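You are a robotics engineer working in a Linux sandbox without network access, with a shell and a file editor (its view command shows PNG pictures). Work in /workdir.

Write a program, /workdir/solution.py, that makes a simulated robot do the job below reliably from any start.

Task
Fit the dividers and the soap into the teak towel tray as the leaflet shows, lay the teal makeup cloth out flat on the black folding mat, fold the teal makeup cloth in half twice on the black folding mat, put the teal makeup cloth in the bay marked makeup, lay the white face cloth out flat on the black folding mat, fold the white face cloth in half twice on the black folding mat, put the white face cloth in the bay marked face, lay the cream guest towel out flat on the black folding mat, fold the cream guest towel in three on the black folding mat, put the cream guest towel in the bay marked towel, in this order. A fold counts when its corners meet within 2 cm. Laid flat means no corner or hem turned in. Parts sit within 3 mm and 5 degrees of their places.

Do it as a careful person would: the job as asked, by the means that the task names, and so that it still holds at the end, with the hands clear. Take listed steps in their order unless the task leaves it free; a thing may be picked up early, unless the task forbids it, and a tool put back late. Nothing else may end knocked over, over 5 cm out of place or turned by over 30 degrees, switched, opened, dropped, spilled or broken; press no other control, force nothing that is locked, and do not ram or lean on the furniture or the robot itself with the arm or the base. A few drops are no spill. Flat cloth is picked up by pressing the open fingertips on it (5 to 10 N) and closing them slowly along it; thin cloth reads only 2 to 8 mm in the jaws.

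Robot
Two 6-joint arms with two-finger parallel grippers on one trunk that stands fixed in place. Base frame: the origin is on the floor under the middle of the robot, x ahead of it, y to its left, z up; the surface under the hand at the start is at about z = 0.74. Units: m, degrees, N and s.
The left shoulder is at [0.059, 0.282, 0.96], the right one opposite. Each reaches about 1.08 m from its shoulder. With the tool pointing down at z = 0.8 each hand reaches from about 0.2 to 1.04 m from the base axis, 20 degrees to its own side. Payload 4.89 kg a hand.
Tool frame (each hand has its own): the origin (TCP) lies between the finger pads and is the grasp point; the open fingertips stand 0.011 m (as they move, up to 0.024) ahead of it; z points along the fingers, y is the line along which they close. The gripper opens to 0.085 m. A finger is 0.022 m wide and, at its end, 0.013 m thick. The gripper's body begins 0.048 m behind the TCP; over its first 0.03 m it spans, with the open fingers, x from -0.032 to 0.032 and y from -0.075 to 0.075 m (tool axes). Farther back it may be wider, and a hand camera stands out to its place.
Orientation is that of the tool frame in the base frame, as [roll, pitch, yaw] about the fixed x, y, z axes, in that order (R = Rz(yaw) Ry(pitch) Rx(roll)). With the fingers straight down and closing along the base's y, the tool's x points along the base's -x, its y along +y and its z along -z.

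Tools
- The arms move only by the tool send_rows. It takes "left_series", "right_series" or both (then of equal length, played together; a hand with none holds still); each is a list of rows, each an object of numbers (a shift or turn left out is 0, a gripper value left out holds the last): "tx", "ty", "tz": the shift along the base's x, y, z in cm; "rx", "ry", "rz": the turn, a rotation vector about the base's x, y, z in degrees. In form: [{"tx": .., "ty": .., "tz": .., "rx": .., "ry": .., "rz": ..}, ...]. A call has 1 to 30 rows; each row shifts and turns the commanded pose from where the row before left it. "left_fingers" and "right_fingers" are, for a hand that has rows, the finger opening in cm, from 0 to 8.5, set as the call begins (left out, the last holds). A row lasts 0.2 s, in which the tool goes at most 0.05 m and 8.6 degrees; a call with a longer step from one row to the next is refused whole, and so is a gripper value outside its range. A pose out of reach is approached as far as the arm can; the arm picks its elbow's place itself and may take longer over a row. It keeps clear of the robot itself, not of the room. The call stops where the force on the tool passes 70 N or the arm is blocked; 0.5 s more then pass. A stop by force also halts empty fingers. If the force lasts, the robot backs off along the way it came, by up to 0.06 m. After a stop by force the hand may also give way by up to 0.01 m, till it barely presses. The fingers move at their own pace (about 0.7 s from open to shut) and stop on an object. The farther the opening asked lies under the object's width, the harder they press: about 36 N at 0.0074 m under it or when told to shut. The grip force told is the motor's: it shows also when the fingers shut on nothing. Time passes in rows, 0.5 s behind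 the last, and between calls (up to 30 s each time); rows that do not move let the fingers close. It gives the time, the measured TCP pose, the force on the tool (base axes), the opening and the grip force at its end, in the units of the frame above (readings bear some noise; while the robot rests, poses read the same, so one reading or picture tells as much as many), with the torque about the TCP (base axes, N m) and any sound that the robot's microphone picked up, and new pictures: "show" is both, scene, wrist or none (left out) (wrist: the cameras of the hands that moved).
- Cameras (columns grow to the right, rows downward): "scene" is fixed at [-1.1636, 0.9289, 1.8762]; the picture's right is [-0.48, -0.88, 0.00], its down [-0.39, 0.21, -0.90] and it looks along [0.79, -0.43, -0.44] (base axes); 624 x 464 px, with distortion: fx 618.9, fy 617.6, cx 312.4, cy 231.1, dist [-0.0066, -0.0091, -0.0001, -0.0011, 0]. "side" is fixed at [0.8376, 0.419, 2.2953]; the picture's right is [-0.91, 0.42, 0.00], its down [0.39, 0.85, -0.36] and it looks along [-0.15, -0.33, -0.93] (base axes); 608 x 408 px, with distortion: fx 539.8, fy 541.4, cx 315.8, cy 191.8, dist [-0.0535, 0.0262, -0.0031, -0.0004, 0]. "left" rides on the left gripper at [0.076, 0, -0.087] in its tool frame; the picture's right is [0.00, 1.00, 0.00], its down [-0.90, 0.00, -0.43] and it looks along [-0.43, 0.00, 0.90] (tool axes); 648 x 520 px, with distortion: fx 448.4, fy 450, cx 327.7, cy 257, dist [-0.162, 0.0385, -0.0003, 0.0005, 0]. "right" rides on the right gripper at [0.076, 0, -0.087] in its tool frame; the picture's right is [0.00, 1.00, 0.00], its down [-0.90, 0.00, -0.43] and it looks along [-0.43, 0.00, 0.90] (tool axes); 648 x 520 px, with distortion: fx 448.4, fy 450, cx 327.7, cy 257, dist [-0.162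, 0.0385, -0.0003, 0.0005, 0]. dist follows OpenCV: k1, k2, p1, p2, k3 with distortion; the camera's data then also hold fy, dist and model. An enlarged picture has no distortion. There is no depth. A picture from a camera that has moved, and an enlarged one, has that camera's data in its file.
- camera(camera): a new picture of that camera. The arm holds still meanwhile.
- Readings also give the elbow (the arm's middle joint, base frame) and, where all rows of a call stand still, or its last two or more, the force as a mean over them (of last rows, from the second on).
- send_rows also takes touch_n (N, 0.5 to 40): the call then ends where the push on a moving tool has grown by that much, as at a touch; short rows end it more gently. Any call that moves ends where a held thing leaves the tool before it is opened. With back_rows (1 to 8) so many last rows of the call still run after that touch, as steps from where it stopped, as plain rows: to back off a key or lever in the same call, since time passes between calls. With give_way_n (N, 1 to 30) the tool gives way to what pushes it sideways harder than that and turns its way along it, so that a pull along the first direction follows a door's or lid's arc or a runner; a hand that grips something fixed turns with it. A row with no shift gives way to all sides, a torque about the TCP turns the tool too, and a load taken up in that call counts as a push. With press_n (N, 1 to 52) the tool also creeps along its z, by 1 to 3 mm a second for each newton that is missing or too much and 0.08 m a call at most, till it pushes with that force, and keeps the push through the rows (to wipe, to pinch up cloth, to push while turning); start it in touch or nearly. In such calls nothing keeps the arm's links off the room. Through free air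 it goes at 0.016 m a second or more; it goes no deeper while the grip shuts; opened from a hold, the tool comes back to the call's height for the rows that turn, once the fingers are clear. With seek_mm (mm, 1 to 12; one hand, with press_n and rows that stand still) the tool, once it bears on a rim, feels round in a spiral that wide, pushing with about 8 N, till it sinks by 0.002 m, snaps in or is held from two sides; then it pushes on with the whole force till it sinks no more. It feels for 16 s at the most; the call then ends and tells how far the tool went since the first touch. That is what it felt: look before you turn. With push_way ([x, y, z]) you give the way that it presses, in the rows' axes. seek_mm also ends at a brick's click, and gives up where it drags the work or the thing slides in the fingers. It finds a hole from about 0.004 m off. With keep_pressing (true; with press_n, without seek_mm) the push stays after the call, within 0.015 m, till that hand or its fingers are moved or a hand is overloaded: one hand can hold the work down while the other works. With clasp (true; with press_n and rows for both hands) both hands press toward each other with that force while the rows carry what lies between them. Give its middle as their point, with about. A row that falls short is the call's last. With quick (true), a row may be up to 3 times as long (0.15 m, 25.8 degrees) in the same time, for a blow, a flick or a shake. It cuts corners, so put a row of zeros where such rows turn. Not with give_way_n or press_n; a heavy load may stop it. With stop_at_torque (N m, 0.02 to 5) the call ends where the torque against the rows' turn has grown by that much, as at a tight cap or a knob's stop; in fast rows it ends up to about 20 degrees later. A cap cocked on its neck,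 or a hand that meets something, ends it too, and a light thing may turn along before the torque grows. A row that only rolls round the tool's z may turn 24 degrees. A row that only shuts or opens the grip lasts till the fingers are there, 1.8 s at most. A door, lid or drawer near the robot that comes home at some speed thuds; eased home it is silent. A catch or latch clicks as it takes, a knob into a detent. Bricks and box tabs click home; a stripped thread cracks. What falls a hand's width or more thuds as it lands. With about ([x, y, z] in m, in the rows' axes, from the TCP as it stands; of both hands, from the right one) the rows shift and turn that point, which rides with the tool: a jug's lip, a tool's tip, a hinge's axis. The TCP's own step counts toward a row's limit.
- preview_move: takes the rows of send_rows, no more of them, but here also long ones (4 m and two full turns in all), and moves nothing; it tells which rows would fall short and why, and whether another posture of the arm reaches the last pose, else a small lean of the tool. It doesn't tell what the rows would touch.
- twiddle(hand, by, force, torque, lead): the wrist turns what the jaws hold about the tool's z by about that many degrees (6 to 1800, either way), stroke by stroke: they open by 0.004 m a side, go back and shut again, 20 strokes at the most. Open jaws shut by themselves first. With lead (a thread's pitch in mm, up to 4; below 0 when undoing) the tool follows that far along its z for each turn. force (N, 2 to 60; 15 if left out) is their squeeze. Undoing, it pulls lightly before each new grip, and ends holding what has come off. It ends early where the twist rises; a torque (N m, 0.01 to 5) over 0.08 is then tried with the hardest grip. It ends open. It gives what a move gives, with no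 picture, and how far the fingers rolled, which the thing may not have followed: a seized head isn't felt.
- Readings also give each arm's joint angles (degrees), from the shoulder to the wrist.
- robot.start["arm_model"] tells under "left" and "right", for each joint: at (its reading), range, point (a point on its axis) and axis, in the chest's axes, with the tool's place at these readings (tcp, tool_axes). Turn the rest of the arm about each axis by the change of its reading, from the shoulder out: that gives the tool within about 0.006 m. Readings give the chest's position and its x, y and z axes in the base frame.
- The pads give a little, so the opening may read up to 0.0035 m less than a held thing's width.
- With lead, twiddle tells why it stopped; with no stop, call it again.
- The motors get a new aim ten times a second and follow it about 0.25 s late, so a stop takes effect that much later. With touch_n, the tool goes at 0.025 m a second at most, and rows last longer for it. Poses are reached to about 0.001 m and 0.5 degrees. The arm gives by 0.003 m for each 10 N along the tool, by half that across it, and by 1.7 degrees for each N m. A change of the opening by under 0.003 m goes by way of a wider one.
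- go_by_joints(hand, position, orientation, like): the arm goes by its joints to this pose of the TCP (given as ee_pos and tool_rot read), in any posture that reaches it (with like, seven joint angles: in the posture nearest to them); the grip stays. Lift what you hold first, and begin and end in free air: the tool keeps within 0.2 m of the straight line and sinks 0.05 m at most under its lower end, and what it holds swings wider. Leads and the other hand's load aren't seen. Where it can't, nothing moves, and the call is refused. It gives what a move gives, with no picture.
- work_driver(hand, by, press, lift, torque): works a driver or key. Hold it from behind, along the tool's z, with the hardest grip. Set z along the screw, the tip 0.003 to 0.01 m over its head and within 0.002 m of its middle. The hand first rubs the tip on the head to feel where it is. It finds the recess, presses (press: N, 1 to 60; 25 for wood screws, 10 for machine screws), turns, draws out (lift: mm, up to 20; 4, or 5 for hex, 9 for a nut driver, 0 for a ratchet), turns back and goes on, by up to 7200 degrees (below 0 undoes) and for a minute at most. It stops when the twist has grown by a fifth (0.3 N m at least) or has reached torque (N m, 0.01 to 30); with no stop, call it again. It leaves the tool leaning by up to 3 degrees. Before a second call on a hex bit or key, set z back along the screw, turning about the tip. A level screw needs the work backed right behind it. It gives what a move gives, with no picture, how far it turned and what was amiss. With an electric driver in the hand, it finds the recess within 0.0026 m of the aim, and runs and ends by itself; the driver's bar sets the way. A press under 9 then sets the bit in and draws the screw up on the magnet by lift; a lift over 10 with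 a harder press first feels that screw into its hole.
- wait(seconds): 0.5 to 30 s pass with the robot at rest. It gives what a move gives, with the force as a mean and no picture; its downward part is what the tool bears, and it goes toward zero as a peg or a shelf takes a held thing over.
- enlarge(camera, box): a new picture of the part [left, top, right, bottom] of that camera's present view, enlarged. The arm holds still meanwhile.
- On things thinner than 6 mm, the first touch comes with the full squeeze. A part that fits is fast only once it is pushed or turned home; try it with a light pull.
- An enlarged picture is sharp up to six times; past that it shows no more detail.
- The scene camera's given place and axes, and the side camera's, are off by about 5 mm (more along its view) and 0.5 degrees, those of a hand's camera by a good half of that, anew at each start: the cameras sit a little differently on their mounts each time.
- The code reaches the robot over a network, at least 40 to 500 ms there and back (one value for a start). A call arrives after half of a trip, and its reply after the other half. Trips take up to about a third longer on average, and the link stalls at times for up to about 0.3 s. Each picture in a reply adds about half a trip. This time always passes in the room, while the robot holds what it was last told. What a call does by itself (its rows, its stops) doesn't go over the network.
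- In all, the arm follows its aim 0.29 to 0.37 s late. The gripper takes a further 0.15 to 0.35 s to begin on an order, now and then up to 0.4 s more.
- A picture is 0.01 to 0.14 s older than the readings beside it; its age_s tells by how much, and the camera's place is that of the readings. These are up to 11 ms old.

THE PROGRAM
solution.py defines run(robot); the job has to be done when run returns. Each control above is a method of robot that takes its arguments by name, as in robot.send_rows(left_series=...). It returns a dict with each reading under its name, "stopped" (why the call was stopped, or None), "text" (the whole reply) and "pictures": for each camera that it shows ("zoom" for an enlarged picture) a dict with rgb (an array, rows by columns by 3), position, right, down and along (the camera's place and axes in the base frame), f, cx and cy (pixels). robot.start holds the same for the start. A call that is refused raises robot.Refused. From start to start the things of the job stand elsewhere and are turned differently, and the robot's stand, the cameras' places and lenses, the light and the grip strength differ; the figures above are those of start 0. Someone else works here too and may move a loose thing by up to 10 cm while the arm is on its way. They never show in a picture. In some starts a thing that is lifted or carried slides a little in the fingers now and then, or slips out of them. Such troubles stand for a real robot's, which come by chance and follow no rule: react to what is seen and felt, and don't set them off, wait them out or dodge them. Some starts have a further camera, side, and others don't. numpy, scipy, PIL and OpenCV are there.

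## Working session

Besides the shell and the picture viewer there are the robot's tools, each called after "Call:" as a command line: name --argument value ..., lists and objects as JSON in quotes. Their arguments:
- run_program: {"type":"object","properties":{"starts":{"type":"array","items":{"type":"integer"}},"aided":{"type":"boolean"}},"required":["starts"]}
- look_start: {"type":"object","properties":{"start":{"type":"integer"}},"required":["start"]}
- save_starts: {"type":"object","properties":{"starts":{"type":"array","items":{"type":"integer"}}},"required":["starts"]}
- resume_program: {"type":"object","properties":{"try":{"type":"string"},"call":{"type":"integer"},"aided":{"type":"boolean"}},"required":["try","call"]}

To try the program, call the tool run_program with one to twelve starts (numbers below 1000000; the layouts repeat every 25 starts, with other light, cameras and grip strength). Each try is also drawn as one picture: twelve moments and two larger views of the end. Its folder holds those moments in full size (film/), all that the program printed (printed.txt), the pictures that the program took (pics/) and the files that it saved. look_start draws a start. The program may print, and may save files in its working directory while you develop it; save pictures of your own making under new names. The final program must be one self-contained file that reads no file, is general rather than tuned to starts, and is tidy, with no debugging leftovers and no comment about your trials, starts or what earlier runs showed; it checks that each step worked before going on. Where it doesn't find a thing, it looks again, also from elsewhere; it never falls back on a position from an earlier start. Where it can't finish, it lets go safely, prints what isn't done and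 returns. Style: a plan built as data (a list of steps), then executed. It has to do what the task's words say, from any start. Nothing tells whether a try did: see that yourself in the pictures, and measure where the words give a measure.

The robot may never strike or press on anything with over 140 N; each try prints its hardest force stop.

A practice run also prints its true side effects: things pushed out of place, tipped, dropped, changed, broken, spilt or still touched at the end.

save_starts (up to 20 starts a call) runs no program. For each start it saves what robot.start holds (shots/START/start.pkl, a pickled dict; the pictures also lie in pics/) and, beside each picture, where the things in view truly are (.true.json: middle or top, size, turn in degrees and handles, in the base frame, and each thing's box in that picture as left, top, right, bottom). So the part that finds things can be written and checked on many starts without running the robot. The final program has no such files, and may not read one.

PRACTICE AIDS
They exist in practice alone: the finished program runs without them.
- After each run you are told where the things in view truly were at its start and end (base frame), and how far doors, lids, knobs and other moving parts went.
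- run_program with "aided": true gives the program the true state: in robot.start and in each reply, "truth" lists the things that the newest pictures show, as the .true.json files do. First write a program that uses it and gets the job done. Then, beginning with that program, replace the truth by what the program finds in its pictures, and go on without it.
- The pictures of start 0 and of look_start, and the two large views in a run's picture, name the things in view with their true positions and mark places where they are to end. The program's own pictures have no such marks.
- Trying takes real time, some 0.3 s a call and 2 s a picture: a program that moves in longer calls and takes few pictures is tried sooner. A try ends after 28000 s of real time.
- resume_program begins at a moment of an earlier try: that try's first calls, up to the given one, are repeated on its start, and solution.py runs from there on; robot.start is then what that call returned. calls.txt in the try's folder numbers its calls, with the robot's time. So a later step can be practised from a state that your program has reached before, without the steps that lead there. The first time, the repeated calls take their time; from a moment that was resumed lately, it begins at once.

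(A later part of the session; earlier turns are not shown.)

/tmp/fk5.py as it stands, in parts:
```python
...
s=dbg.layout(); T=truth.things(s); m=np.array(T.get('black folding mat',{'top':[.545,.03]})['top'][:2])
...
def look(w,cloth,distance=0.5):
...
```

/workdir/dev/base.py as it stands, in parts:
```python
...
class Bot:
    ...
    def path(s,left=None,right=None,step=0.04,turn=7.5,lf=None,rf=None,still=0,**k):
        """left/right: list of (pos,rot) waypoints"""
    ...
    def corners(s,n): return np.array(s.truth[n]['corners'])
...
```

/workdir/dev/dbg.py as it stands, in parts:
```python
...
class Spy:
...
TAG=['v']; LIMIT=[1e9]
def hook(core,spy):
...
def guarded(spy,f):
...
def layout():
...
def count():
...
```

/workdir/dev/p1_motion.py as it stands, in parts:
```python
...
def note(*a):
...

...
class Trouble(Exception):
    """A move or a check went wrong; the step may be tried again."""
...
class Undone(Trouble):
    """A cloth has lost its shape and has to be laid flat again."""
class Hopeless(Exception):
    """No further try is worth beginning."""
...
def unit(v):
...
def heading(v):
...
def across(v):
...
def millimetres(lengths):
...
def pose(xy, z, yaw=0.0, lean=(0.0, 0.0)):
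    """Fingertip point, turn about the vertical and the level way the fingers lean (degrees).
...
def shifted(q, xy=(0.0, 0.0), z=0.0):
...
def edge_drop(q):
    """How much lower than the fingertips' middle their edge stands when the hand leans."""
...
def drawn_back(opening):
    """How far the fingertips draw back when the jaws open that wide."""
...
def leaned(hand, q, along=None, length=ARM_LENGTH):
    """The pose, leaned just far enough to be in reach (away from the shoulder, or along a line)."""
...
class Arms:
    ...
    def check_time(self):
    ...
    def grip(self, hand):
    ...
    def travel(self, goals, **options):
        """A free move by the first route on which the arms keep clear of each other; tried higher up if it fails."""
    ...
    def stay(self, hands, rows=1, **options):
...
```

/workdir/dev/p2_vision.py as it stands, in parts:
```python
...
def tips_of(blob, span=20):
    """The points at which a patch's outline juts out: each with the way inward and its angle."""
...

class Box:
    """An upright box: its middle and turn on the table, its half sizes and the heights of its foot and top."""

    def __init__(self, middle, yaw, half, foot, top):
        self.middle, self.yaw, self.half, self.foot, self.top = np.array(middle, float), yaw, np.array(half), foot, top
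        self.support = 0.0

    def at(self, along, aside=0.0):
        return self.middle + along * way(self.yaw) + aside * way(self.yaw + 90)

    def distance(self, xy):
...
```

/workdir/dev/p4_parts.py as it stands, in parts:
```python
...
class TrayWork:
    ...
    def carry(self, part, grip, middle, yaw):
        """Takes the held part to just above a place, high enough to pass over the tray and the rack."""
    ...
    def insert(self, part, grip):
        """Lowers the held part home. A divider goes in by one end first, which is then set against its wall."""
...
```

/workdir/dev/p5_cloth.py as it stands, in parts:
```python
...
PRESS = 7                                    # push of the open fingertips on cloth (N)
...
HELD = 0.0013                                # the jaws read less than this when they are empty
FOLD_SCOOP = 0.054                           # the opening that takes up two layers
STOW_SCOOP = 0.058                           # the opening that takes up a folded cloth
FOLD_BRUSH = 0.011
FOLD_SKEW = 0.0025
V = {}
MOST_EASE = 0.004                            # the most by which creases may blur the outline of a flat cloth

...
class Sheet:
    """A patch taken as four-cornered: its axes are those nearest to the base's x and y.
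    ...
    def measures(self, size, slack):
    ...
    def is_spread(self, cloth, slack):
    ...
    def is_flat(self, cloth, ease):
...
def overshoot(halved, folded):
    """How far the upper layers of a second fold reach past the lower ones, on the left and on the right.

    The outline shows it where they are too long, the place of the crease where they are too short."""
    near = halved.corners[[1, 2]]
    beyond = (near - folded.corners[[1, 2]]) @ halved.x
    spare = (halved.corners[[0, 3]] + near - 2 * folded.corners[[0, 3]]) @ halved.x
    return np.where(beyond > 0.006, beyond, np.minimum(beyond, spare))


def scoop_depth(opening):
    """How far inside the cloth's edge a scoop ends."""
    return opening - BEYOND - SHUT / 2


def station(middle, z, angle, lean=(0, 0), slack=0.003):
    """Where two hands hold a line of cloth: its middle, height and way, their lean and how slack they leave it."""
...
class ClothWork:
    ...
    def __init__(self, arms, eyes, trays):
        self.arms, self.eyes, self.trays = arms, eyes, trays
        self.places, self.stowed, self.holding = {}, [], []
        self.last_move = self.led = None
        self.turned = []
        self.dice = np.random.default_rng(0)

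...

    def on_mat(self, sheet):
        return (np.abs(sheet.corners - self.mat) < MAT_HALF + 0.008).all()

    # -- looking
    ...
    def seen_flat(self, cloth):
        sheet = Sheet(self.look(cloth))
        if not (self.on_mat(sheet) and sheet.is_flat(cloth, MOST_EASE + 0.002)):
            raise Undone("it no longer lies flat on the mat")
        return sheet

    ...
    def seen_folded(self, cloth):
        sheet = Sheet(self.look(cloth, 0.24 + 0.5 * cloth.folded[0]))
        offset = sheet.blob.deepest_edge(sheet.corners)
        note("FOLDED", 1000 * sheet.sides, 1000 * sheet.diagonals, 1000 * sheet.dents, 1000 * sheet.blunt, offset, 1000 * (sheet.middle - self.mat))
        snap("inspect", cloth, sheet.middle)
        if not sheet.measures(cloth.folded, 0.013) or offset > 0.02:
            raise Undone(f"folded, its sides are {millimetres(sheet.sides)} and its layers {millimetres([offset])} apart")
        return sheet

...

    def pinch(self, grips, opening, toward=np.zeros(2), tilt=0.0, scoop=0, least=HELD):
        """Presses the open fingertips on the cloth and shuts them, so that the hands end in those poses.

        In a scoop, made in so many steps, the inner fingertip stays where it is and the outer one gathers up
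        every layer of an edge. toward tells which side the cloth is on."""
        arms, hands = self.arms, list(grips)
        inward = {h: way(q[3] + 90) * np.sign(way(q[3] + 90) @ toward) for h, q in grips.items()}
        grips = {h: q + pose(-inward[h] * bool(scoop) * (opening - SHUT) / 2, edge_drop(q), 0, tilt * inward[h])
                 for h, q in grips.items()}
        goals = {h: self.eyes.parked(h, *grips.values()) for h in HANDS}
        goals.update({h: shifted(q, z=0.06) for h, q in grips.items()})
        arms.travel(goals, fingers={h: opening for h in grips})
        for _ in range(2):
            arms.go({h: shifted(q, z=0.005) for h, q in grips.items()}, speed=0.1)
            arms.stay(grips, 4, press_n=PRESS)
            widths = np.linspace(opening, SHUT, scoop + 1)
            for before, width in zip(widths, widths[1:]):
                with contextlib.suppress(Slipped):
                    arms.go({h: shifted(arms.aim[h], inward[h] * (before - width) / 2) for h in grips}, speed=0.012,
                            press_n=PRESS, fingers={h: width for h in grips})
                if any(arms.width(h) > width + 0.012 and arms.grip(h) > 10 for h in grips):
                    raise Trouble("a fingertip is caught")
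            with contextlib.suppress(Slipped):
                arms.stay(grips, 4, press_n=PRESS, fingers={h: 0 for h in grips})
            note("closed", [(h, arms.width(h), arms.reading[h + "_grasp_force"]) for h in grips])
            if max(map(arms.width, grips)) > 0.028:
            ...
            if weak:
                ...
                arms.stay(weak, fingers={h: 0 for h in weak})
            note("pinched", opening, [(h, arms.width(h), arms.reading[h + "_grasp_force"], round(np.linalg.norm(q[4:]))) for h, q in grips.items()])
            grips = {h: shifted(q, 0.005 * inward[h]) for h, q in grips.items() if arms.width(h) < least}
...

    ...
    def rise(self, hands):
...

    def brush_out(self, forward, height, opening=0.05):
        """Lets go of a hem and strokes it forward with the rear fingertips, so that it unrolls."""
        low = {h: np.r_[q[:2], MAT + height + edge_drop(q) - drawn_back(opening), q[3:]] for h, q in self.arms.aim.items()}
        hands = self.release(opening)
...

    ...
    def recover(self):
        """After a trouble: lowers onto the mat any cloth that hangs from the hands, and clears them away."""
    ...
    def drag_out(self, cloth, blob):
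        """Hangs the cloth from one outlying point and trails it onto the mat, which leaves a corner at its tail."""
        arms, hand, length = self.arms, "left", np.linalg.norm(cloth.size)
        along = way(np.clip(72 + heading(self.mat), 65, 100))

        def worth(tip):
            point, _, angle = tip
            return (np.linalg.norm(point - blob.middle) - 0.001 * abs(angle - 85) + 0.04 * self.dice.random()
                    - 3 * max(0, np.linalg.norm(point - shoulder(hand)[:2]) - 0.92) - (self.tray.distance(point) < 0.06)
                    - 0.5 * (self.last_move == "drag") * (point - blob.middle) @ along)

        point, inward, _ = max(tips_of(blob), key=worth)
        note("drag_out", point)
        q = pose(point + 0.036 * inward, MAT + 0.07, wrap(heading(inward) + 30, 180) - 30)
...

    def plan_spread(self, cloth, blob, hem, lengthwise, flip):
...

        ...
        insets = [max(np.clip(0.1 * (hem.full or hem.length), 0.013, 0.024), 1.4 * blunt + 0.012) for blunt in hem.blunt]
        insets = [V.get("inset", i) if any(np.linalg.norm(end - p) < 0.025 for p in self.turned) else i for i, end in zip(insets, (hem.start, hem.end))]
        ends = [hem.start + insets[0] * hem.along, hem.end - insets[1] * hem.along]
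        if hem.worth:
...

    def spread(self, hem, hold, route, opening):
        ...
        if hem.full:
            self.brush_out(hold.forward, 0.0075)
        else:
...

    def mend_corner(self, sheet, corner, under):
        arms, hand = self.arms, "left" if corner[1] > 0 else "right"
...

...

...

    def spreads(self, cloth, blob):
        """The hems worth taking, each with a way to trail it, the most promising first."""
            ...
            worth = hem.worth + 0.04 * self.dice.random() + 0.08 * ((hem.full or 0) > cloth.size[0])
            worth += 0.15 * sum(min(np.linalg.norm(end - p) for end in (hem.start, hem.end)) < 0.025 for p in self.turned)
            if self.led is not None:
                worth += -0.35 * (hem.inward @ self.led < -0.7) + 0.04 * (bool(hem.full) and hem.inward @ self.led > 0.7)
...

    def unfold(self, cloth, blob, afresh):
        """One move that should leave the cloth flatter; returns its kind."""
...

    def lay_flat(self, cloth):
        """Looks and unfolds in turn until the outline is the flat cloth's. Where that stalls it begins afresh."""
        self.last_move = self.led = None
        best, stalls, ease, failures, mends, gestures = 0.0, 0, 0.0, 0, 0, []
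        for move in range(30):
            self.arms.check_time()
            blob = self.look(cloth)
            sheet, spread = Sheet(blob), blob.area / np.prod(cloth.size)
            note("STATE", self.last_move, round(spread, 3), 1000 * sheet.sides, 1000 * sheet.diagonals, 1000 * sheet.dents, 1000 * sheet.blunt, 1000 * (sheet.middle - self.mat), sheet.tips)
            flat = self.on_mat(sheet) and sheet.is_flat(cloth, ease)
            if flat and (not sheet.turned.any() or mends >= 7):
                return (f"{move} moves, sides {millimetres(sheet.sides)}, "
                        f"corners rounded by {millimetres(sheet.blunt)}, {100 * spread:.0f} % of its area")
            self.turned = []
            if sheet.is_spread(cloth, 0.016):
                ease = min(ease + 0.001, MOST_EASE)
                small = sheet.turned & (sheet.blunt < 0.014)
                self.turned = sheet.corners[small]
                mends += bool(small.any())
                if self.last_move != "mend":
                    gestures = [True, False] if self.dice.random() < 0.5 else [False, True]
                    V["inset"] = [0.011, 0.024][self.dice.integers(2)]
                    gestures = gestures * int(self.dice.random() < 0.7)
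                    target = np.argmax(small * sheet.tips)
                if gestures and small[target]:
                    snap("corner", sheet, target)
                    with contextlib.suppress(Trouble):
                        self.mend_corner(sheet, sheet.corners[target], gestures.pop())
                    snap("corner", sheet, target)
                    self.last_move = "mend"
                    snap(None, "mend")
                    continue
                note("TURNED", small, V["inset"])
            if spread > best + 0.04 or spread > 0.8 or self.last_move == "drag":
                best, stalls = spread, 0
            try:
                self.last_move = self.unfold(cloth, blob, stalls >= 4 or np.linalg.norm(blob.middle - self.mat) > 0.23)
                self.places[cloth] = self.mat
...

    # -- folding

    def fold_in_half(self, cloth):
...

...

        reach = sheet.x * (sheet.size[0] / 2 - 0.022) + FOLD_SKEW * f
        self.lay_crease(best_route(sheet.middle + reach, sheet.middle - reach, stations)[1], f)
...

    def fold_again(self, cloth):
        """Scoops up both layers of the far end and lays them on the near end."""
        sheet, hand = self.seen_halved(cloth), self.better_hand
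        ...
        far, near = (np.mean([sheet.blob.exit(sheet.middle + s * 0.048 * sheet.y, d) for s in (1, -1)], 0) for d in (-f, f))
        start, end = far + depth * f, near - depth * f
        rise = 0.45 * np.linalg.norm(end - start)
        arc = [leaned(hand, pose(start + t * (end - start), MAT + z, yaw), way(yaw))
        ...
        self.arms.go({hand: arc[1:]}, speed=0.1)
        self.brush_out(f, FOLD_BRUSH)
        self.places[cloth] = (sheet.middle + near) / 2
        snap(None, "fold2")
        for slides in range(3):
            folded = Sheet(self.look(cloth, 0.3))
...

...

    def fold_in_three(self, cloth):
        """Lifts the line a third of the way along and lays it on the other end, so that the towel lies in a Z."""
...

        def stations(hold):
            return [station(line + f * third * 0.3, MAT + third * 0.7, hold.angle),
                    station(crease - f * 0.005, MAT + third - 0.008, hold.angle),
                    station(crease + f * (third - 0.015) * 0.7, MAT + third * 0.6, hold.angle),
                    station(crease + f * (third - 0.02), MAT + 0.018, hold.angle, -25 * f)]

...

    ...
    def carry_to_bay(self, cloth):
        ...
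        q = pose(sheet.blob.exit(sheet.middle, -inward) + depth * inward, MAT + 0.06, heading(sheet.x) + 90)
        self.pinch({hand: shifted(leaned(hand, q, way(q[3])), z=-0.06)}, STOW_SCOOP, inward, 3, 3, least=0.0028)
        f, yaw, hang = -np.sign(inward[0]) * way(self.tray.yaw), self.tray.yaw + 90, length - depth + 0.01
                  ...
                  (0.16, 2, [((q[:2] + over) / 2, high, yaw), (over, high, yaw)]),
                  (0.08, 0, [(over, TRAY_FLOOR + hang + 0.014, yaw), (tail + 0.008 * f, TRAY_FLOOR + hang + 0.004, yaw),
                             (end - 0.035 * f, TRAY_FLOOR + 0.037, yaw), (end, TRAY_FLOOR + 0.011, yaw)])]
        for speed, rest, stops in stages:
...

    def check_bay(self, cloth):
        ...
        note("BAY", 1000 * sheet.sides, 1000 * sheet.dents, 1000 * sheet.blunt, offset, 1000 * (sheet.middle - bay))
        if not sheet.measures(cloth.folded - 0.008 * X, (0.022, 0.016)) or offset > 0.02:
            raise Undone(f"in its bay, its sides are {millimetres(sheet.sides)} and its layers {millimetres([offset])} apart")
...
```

```bash
cd /workdir; cp dev/p5_cloth.py dev/old_p5h.txt; cp dev/driver.txt dev/driver023.txt; cat > /tmp/ed1.py <<'EOF'
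p='/workdir/dev/p5_cloth.py'; s=open(p).read()
def rep(a,b,n=1):
    global s
    assert s.count(a)==n,(a,s.count(a)); s=s.replace(a,b)
def between(a,b,new):
    global s
    i=s.index(a); j=s.index(b,i); s=s[:i]+new+s[j:]
rep('''FOLD_SCOOP = 0.054 ''','''FOLD_SCOOP = 0.052 ''')
rep('''FOLD_BRUSH = 0.011
FOLD_SKEW = 0.0025
V = {}
''','''FIRM = (0,)                                  # the openings through which a pinch is shut, until it holds
GENTLE = (0.0075, 0.0042, 0)
''')
rep('''    return np.where(beyond > 0.006, beyond, np.minimum(beyond, spare))''','''    return np.where(beyond > 0.006, beyond, np.minimum(beyond, spare - 0.004))''')
rep('''        self.turned = []
        self.dice''','''        self.dice''')
rep('''    def on_mat(self, sheet):
        return (np.abs(sheet.corners - self.mat) < MAT_HALF + 0.008).all()
''','''    def on_mat(self, points, margin=0.008):
        return (np.abs(points - self.mat) < MAT_HALF + margin).all()
''')
rep("self.on_mat(sheet) and sheet.is_flat(cloth, MOST_EASE + 0.002)","self.on_mat(sheet.corners) and sheet.is_flat(cloth, MOST_EASE + 0.002)")
rep("if not sheet.measures(cloth.folded, 0.013) or offset > 0.02:","if not sheet.measures(cloth.folded, 0.015) or offset > 0.02:")
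rep('''    def pinch(self, grips, opening, toward=np.zeros(2), tilt=0.0, scoop=0, least=HELD):''',
'''    def approach(self, grips, openings):
        """Brings those hands to their poses and the other one out of the way."""
        parked = {h: self.eyes.parked(h, *grips.values()) for h in HANDS}
        self.arms.travel({**parked, **grips}, fingers={h: openings for h in grips})

    def shut(self, hands, widths):
        """Shuts the pressing fingers through those openings till they hold; a full squeeze that stalls is renewed."""
        arms = self.arms
        for width in widths:
            with contextlib.suppress(Slipped):
                arms.stay(hands, 3 if width else 4, press_n=PRESS, fingers={h: width for h in hands})
            note("closed", [(h, arms.width(h), arms.reading[h + "_grasp_force"]) for h in hands])
            if width and min(map(arms.grip, hands)) > 6:
                return
        if max(map(arms.width, hands)) > 0.028:
            raise Trouble("the fingers did not shut on the cloth")
        weak = [h for h in hands if arms.grip(h) < 18]
        if weak:
            arms.go({h: shifted(arms.aim[h], z=0.005) for h in weak},
                    fingers={h: max(0.0032, arms.width(h) + 0.0005) for h in weak})
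            arms.stay(weak, fingers={h: 0 for h in weak})

    def pinch(self, grips, opening, toward=np.zeros(2), tilt=0.0, scoop=0, least=HELD, squeeze=FIRM):'''.replace('openings):','opening):').replace('h: openings','h: opening'))
rep('''        goals = {h: self.eyes.parked(h, *grips.values()) for h in HANDS}
        goals.update({h: shifted(q, z=0.06) for h, q in grips.items()})
        arms.travel(goals, fingers={h: opening for h in grips})
''','''        self.approach({h: shifted(q, z=0.06) for h, q in grips.items()}, opening)
''')
between('''            with contextlib.suppress(Slipped):
                arms.stay(grips, 4, press_n=PRESS, fingers={h: 0''','''            note("pinched"''','''            self.shut(list(grips), squeeze)
''')
rep('''    def brush_out(self, forward, height, opening=0.05):''','''    def brush_out(self, forward, opening=0.05):''')
rep('''MAT + height + edge_drop(q) - drawn_back(opening), q[3:]]''','''MAT + 0.0073 + edge_drop(q) - drawn_back(opening), q[3:]]''')
rep("self.brush_out(hold.forward, 0.0075)","self.brush_out(hold.forward)")
rep("self.brush_out(f, FOLD_BRUSH)","self.brush_out(f)")
rep("+ FOLD_SKEW * f","+ 0.0025 * f")
rep('''        """Hangs the cloth from one outlying point and trails it onto the mat, which leaves a corner at its tail."""''',
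'''        """Hangs the cloth from one outlying point and trails it onto the mat, which leaves a corner at its tail.

        Where stretching it between its farthest tips has shown no hem, the point is taken from its flank."""''')
rep('''            point, _, angle = tip
''','''            point, inward, angle = tip
            astride = self.on_mat(point, 0) != self.on_mat(point + 0.07 * inward, 0)
''')
rep('''                    - 0.5 * (self.last_move == "drag") * (point - blob.middle) @ along)

        point, inward, _ = max(tips_of(blob), key=worth)
''','''                    - 0.5 * (self.last_move == "drag") * (point - blob.middle) @ along - 0.04 * astride)

        point, inward, _ = max(flanks_of(blob) if self.last_move == "stretch" else tips_of(blob), key=worth)
''')
rep('''        insets = [V.get("inset", i) if any(np.linalg.norm(end - p) < 0.025 for p in self.turned) else i for i, end in zip(insets, (hem.start, hem.end))]
''','')
rep('''            worth += 0.15 * sum(min(np.linalg.norm(end - p) for end in (hem.start, hem.end)) < 0.025 for p in self.turned)
''','')
between("    def mend_corner(","    def spreads(",'''    def mend_corner(self, sheet, index, under):
        """Turns a corner back out: one that lies under by rolling it free, one that lies on top by stroking it off."""
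        arms, corner, flap = self.arms, sheet.corners[index], max(sheet.blunt[index], 0.01)
        hand, inward = "left" if corner[1] > 0 else "right", unit(sheet.middle - corner)

        def at(depth, height):
            q = leaned(hand, pose(corner + depth * inward, MAT + 0.05, -45 * SIDE[hand]))
            return shifted(q, z=height + edge_drop(q) - 0.05)

        first = flap + 0.004 if under else 2 * flap + 0.018
        note("mend", under, index, corner, at(first, 0)[4:])
        self.approach({hand: at(first, 0.05)}, 0)
        arms.go({hand: at(first, 0.006 if under else 0.0045)}, speed=0.1)
        if under:
            arms.stay([hand], 3, press_n=5)
            slides = [shifted(arms.aim[hand], t * inward) for t in (2 * flap + 0.004, 2 * flap + 0.0045, -0.003)]
            arms.go({hand: slides}, speed=0.03, press_n=5, rest=4)
        else:
            arms.go({hand: at(0.003, 0.0045)}, speed=0.04)
            arms.stay([hand], 10, press_n=PRESS)
        self.rise([hand])

''')
between("    def lay_flat(","    # -- folding",'''    def lay_flat(self, cloth):
        """Looks and unfolds in turn until the outline is the flat cloth's. Where that stalls it begins afresh."""
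        self.last_move = self.led = None
        best, stalls, ease, failures, mends, streak = 0.0, 0, 0.0, 0, 0, 0
        for move in range(40):
            self.arms.check_time()
            blob = self.look(cloth)
            sheet, spread = Sheet(blob), blob.area / np.prod(cloth.size)
            note("STATE", "mend" if streak else self.last_move, round(spread, 3), 1000 * sheet.sides, 1000 * sheet.diagonals, 1000 * sheet.dents, 1000 * sheet.blunt, 1000 * (sheet.middle - self.mat), sheet.tips)
            roughly_flat = self.on_mat(sheet.corners) and sheet.is_spread(cloth, 0.016)
            if roughly_flat and sheet.is_flat(cloth, ease) and (not sheet.turned.any() or mends >= 12):
                return (f"{move} moves, sides {millimetres(sheet.sides)}, "
                        f"corners rounded by {millimetres(sheet.blunt)}, {100 * spread:.0f} % of its area")
            ease = min(ease + 0.001 * roughly_flat, MOST_EASE)
            if spread > best + 0.04 or spread > 0.8 or self.last_move == "drag":
                best, stalls = spread, 0
            try:
                if roughly_flat and sheet.turned.any() and sheet.blunt.max() < 0.022 and streak < 3:
                    mends, streak = mends + 1, streak + 1
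                    for index in np.flatnonzero(sheet.turned):
                        self.mend_corner(sheet, index, under=streak != 2)
                    snap(None, "mend")
                else:
                    self.last_move = self.unfold(cloth, blob, stalls >= 4 or np.linalg.norm(blob.middle - self.mat) > 0.23)
                    self.places[cloth] = self.mat
                    stalls, failures, streak = stalls + 1, 0, 0
                    snap(None, self.last_move)
            except Trouble as trouble:
                print(f"   {trouble}")
                snap(None, "fail")
                stalls, failures = stalls + 0.5, failures + 1
                self.recover()
                if failures >= 10:
                    raise Hopeless(f"the {cloth.name} can't be lifted")
        raise Trouble("it won't lie flat")

''')
rep('''        """Scoops up both layers of the far end and lays them on the near end."""''','''        """Scoops up both layers of the far end and lays them down short of the near end, onto which they unroll."""''')
rep("start, end = far + depth * f, near - depth * f\n        rise = 0.45 * np.linalg.norm(end - start)","start, end = far + depth * f, near - (depth + 0.018) * f\n        rise = 0.45 * np.linalg.norm(end - start) + 0.004")
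between("        for slides in range(3):","    def fold_in_three",'''        for slides in range(4):
            folded = Sheet(self.look(cloth, 0.3))
            over = overshoot(sheet, folded)
            note("OVER", slides, 1000 * over, 1000 * folded.sides, 1000 * (folded.middle - self.mat))
            if np.abs(over).max() < 0.008 + 0.002 * slides:
                return f"ends {millimetres(over)} apart, sides {millimetres(self.seen_folded(cloth).sides)}"
            if slides == 3 or np.abs(over).max() > 0.055 or not folded.measures(cloth.folded, 0.03):
                raise Undone(f"its ends are {millimetres(over)} apart and its sides {millimetres(folded.sides)}")
            self.slide_top(folded, over)
            snap(None, "slid")

    def slide_top(self, folded, over):
        """Rolls the second crease along, by sliding the upper layers under two fingertips."""
        arms, hand = self.arms, self.better_hand
        place = folded.middle + folded.x * (0.03 if over.mean() > 0 else -0.015)
        q = leaned(hand, pose(place, MAT + 0.05, heading(folded.x)), folded.x)
        self.approach({hand: q}, 0.06)
        arms.go({hand: shifted(q, z=edge_drop(q) - drawn_back(0.06) - 0.042)}, speed=0.1)
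        arms.stay([hand], 4, press_n=3)
        turn = np.degrees((over[1] - over[0]) / folded.size[1])
        arms.go({hand: arms.aim[hand] + pose(over.mean() * folded.x, 0, turn)}, speed=0.02, rest=1, press_n=3)
        self.rise([hand])

''')
rep('''            return [station(line + f * third * 0.3, MAT + third * 0.7, hold.angle),
                    station(crease - f * 0.005, MAT + third - 0.008, hold.angle),
                    station(crease + f * (third - 0.015) * 0.7, MAT + third * 0.6, hold.angle),
                    station(crease + f * (third - 0.02), MAT + 0.018, hold.angle, -25 * f)]''',
'''            angle = hold.angle + 1.3 * SIDE[self.better_hand]
            return [station(line + f * third * 0.3, MAT + third * 0.7, hold.angle),
                    station(crease - f * 0.005, MAT + third - 0.008, hold.angle),
                    station(crease + f * (third - 0.013) * 0.7, MAT + third * 0.6, angle),
                    station(crease + f * (third - 0.018), MAT + 0.018, angle, -25 * f)]''')
rep("STOW_SCOOP, inward, 3, 3, least=0.0028)","STOW_SCOOP, inward, 3, 3, 0.0028, GENTLE)")
rep('''(0.08, 0, [(over, TRAY_FLOOR + hang + 0.014, yaw), (tail + 0.008 * f, TRAY_FLOOR + hang + 0.004, yaw),
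''','''(0.08, 0, [(over, TRAY_FLOOR + hang + 0.028, yaw), (tail + 0.012 * f, TRAY_FLOOR + hang + 0.022, yaw),
                             (tail + 0.012 * f, TRAY_FLOOR + hang + 0.002, yaw),
''')
rep("(0.022, 0.016)) or offset","(0.022, 0.018)) or offset")
open(p,'w').write(s)
p='/workdir/dev/p2_vision.py'; s=open(p).read()
rep('''

class Box:''','''

def flanks_of(blob):
    """The points of a patch's outline that lie farthest to either side of its length, given as tips are."""
    offsets = blob.outline - blob.middle
    aside = np.linalg.svd(offsets, full_matrices=False)[2][1]
    return [(blob.outline[np.argmax(offsets @ out - 0.1 * np.abs(offsets @ across(out)))], -out, 90) for out in (aside, -aside)]


class Box:''')
open(p,'w').write(s)
EOF
python /tmp/ed1.py && cat > dev/driver.txt <<'EOF'
import sys,os; sys.path.insert(0,'/workdir/dev')
import core,dbg,numpy as np,traceback
def run(robot):
    spy=dbg.Spy(robot); dbg.hook(core,spy); n=dbg.layout(); k=[n]
    core.TIME_LIMIT=1850; S={}
    def say(*a): print(*[str(x)[:90] for x in a]) if 'failed' in a[0] or 'Stop' in a[0] or 'hands clear' in a[0][:40] else 0; spy.say('P',*a)
    core.print=say
    def snap(tag,*args):
        if tag is None: dbg.TAG[0]=args[0]; return
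        if tag=='begin': S['a'],S['e'],S['t'],S['c']=args; return
        if tag=='failed':
            if not isinstance(args[0],core.Trouble): spy.say('EXC',traceback.format_exc())
            return
    core.snap=snap
    W=core.ClothWork; half,lay,carry=W.fold_in_half,W.lay_flat,W.carry_to_bay; G=core.GENTLE
    def fold(w,cloth): dbg.TAG[0]='flat'; return half(w,cloth)
    def flat(w,cloth): dbg.TAG[0]='heap'; spy.say('CLOTH',cloth.name); return lay(w,cloth)
    def stow(w,cloth):
        k[0]+=1; core.GENTLE=G if k[0]%3 else core.FIRM; spy.say('VAR',{'gentle':len(core.GENTLE)}); return carry(w,cloth)
    W.fold_in_half,W.lay_flat,W.carry_to_bay=fold,flat,stow
    dbg.guarded(spy,lambda: core.run(spy))
EOF
cp dev/driver.txt solution.py; cat dev/core.py; (cd /tmp/x_start1 && python /tmp/fk4.py; grep -E '^# (P|EXC)' log.txt | cut -c1-130 | head -40) & (cd /tmp/x_start2 && python /tmp/fk5.py; grep -E '^# (EXC|P.*(failed|Stop|Not))' log.txt | cut -c1-130 | head; grep -c '^# mend' log.txt); wait
```

```text
import dbg
exec(compile(dbg.build(),'core_src','exec'))
466 s, failed: put the white face cloth in its bay: test
697 s, failed: fold the white face cloth in half again: its ends are -19, 4 mm apart and i
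978 s, done: take the hands clear
1 [0.645 0.28 ] noroute 2 t 977.8 cpu 32
# P 0 s, done: find the mat and calibrate the hand cameras
# P 0 s, done: fit the long divider
# P 0 s, done: fit the short divider
# P 0 s, done: fit the soap
# P 129 s, done: lay the teal makeup cloth out flat (5 moves, sides 245, 245, 245, 245 mm, corners rounded by 1, 1, 1, 1 mm, 97 % 
# P 153 s, done: fold the teal makeup cloth in half (sides 245, 123, 245, 123 mm)
# P 207 s, done: fold the teal makeup cloth in half again (ends -6, -9 mm apart, sides 123, 123, 123, 123 mm)
# P 237 s, done: put the teal makeup cloth in its bay
# P 361 s, done: lay the white face cloth out flat (5 moves, sides 245, 245, 245, 245 mm, corners rounded by 1, 1, 1, 1 mm, 97 % o
# P 386 s, done: fold the white face cloth in half (sides 245, 123, 245, 123 mm)
# P 439 s, done: fold the white face cloth in half again (ends -13, -1 mm apart, sides 123, 123, 123, 123 mm)
# P 466 s, failed: put the white face cloth in its bay: test
# P 621 s, done: lay the white face cloth out flat (6 moves, sides 245, 245, 245, 245 mm, corners rounded by 1, 1, 1, 1 mm, 97 % o
# P 645 s, done: fold the white face cloth in half (sides 245, 123, 245, 123 mm)
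# P 697 s, failed: fold the white face cloth in half again: its ends are -19, 4 mm apart and its sides 123, 123, 123, 123 mm
# P 702 s, done: lay the white face cloth out flat (0 moves, sides 245, 245, 245, 245 mm, corners rounded by 1, 1, 1, 1 mm, 97 % o
# P 726 s, done: fold the white face cloth in half (sides 245, 123, 245, 123 mm)
# P 762 s, done: fold the white face cloth in half again (ends -5, -9 mm apart, sides 123, 123, 123, 123 mm)
# P 792 s, done: put the white face cloth in its bay
# P 919 s, done: lay the cream guest towel out flat (5 moves, sides 245, 320, 245, 320 mm, corners rounded by 1, 1, 1, 1 mm, 97 % 
# P 942 s, done: fold the cream guest towel in three (sides 245, 109, 245, 109 mm)
# P 976 s, done: put the cream guest towel in its bay
# P 978 s, done: take the hands clear
635 s, failed: put the white face cloth in its bay: test
1232 s, done: take the hands clear
2 [ 0.645 -0.22 ] noroute 0 t 1232.4 cpu 34
# P 635 s, failed: put the white face cloth in its bay: test
16
```

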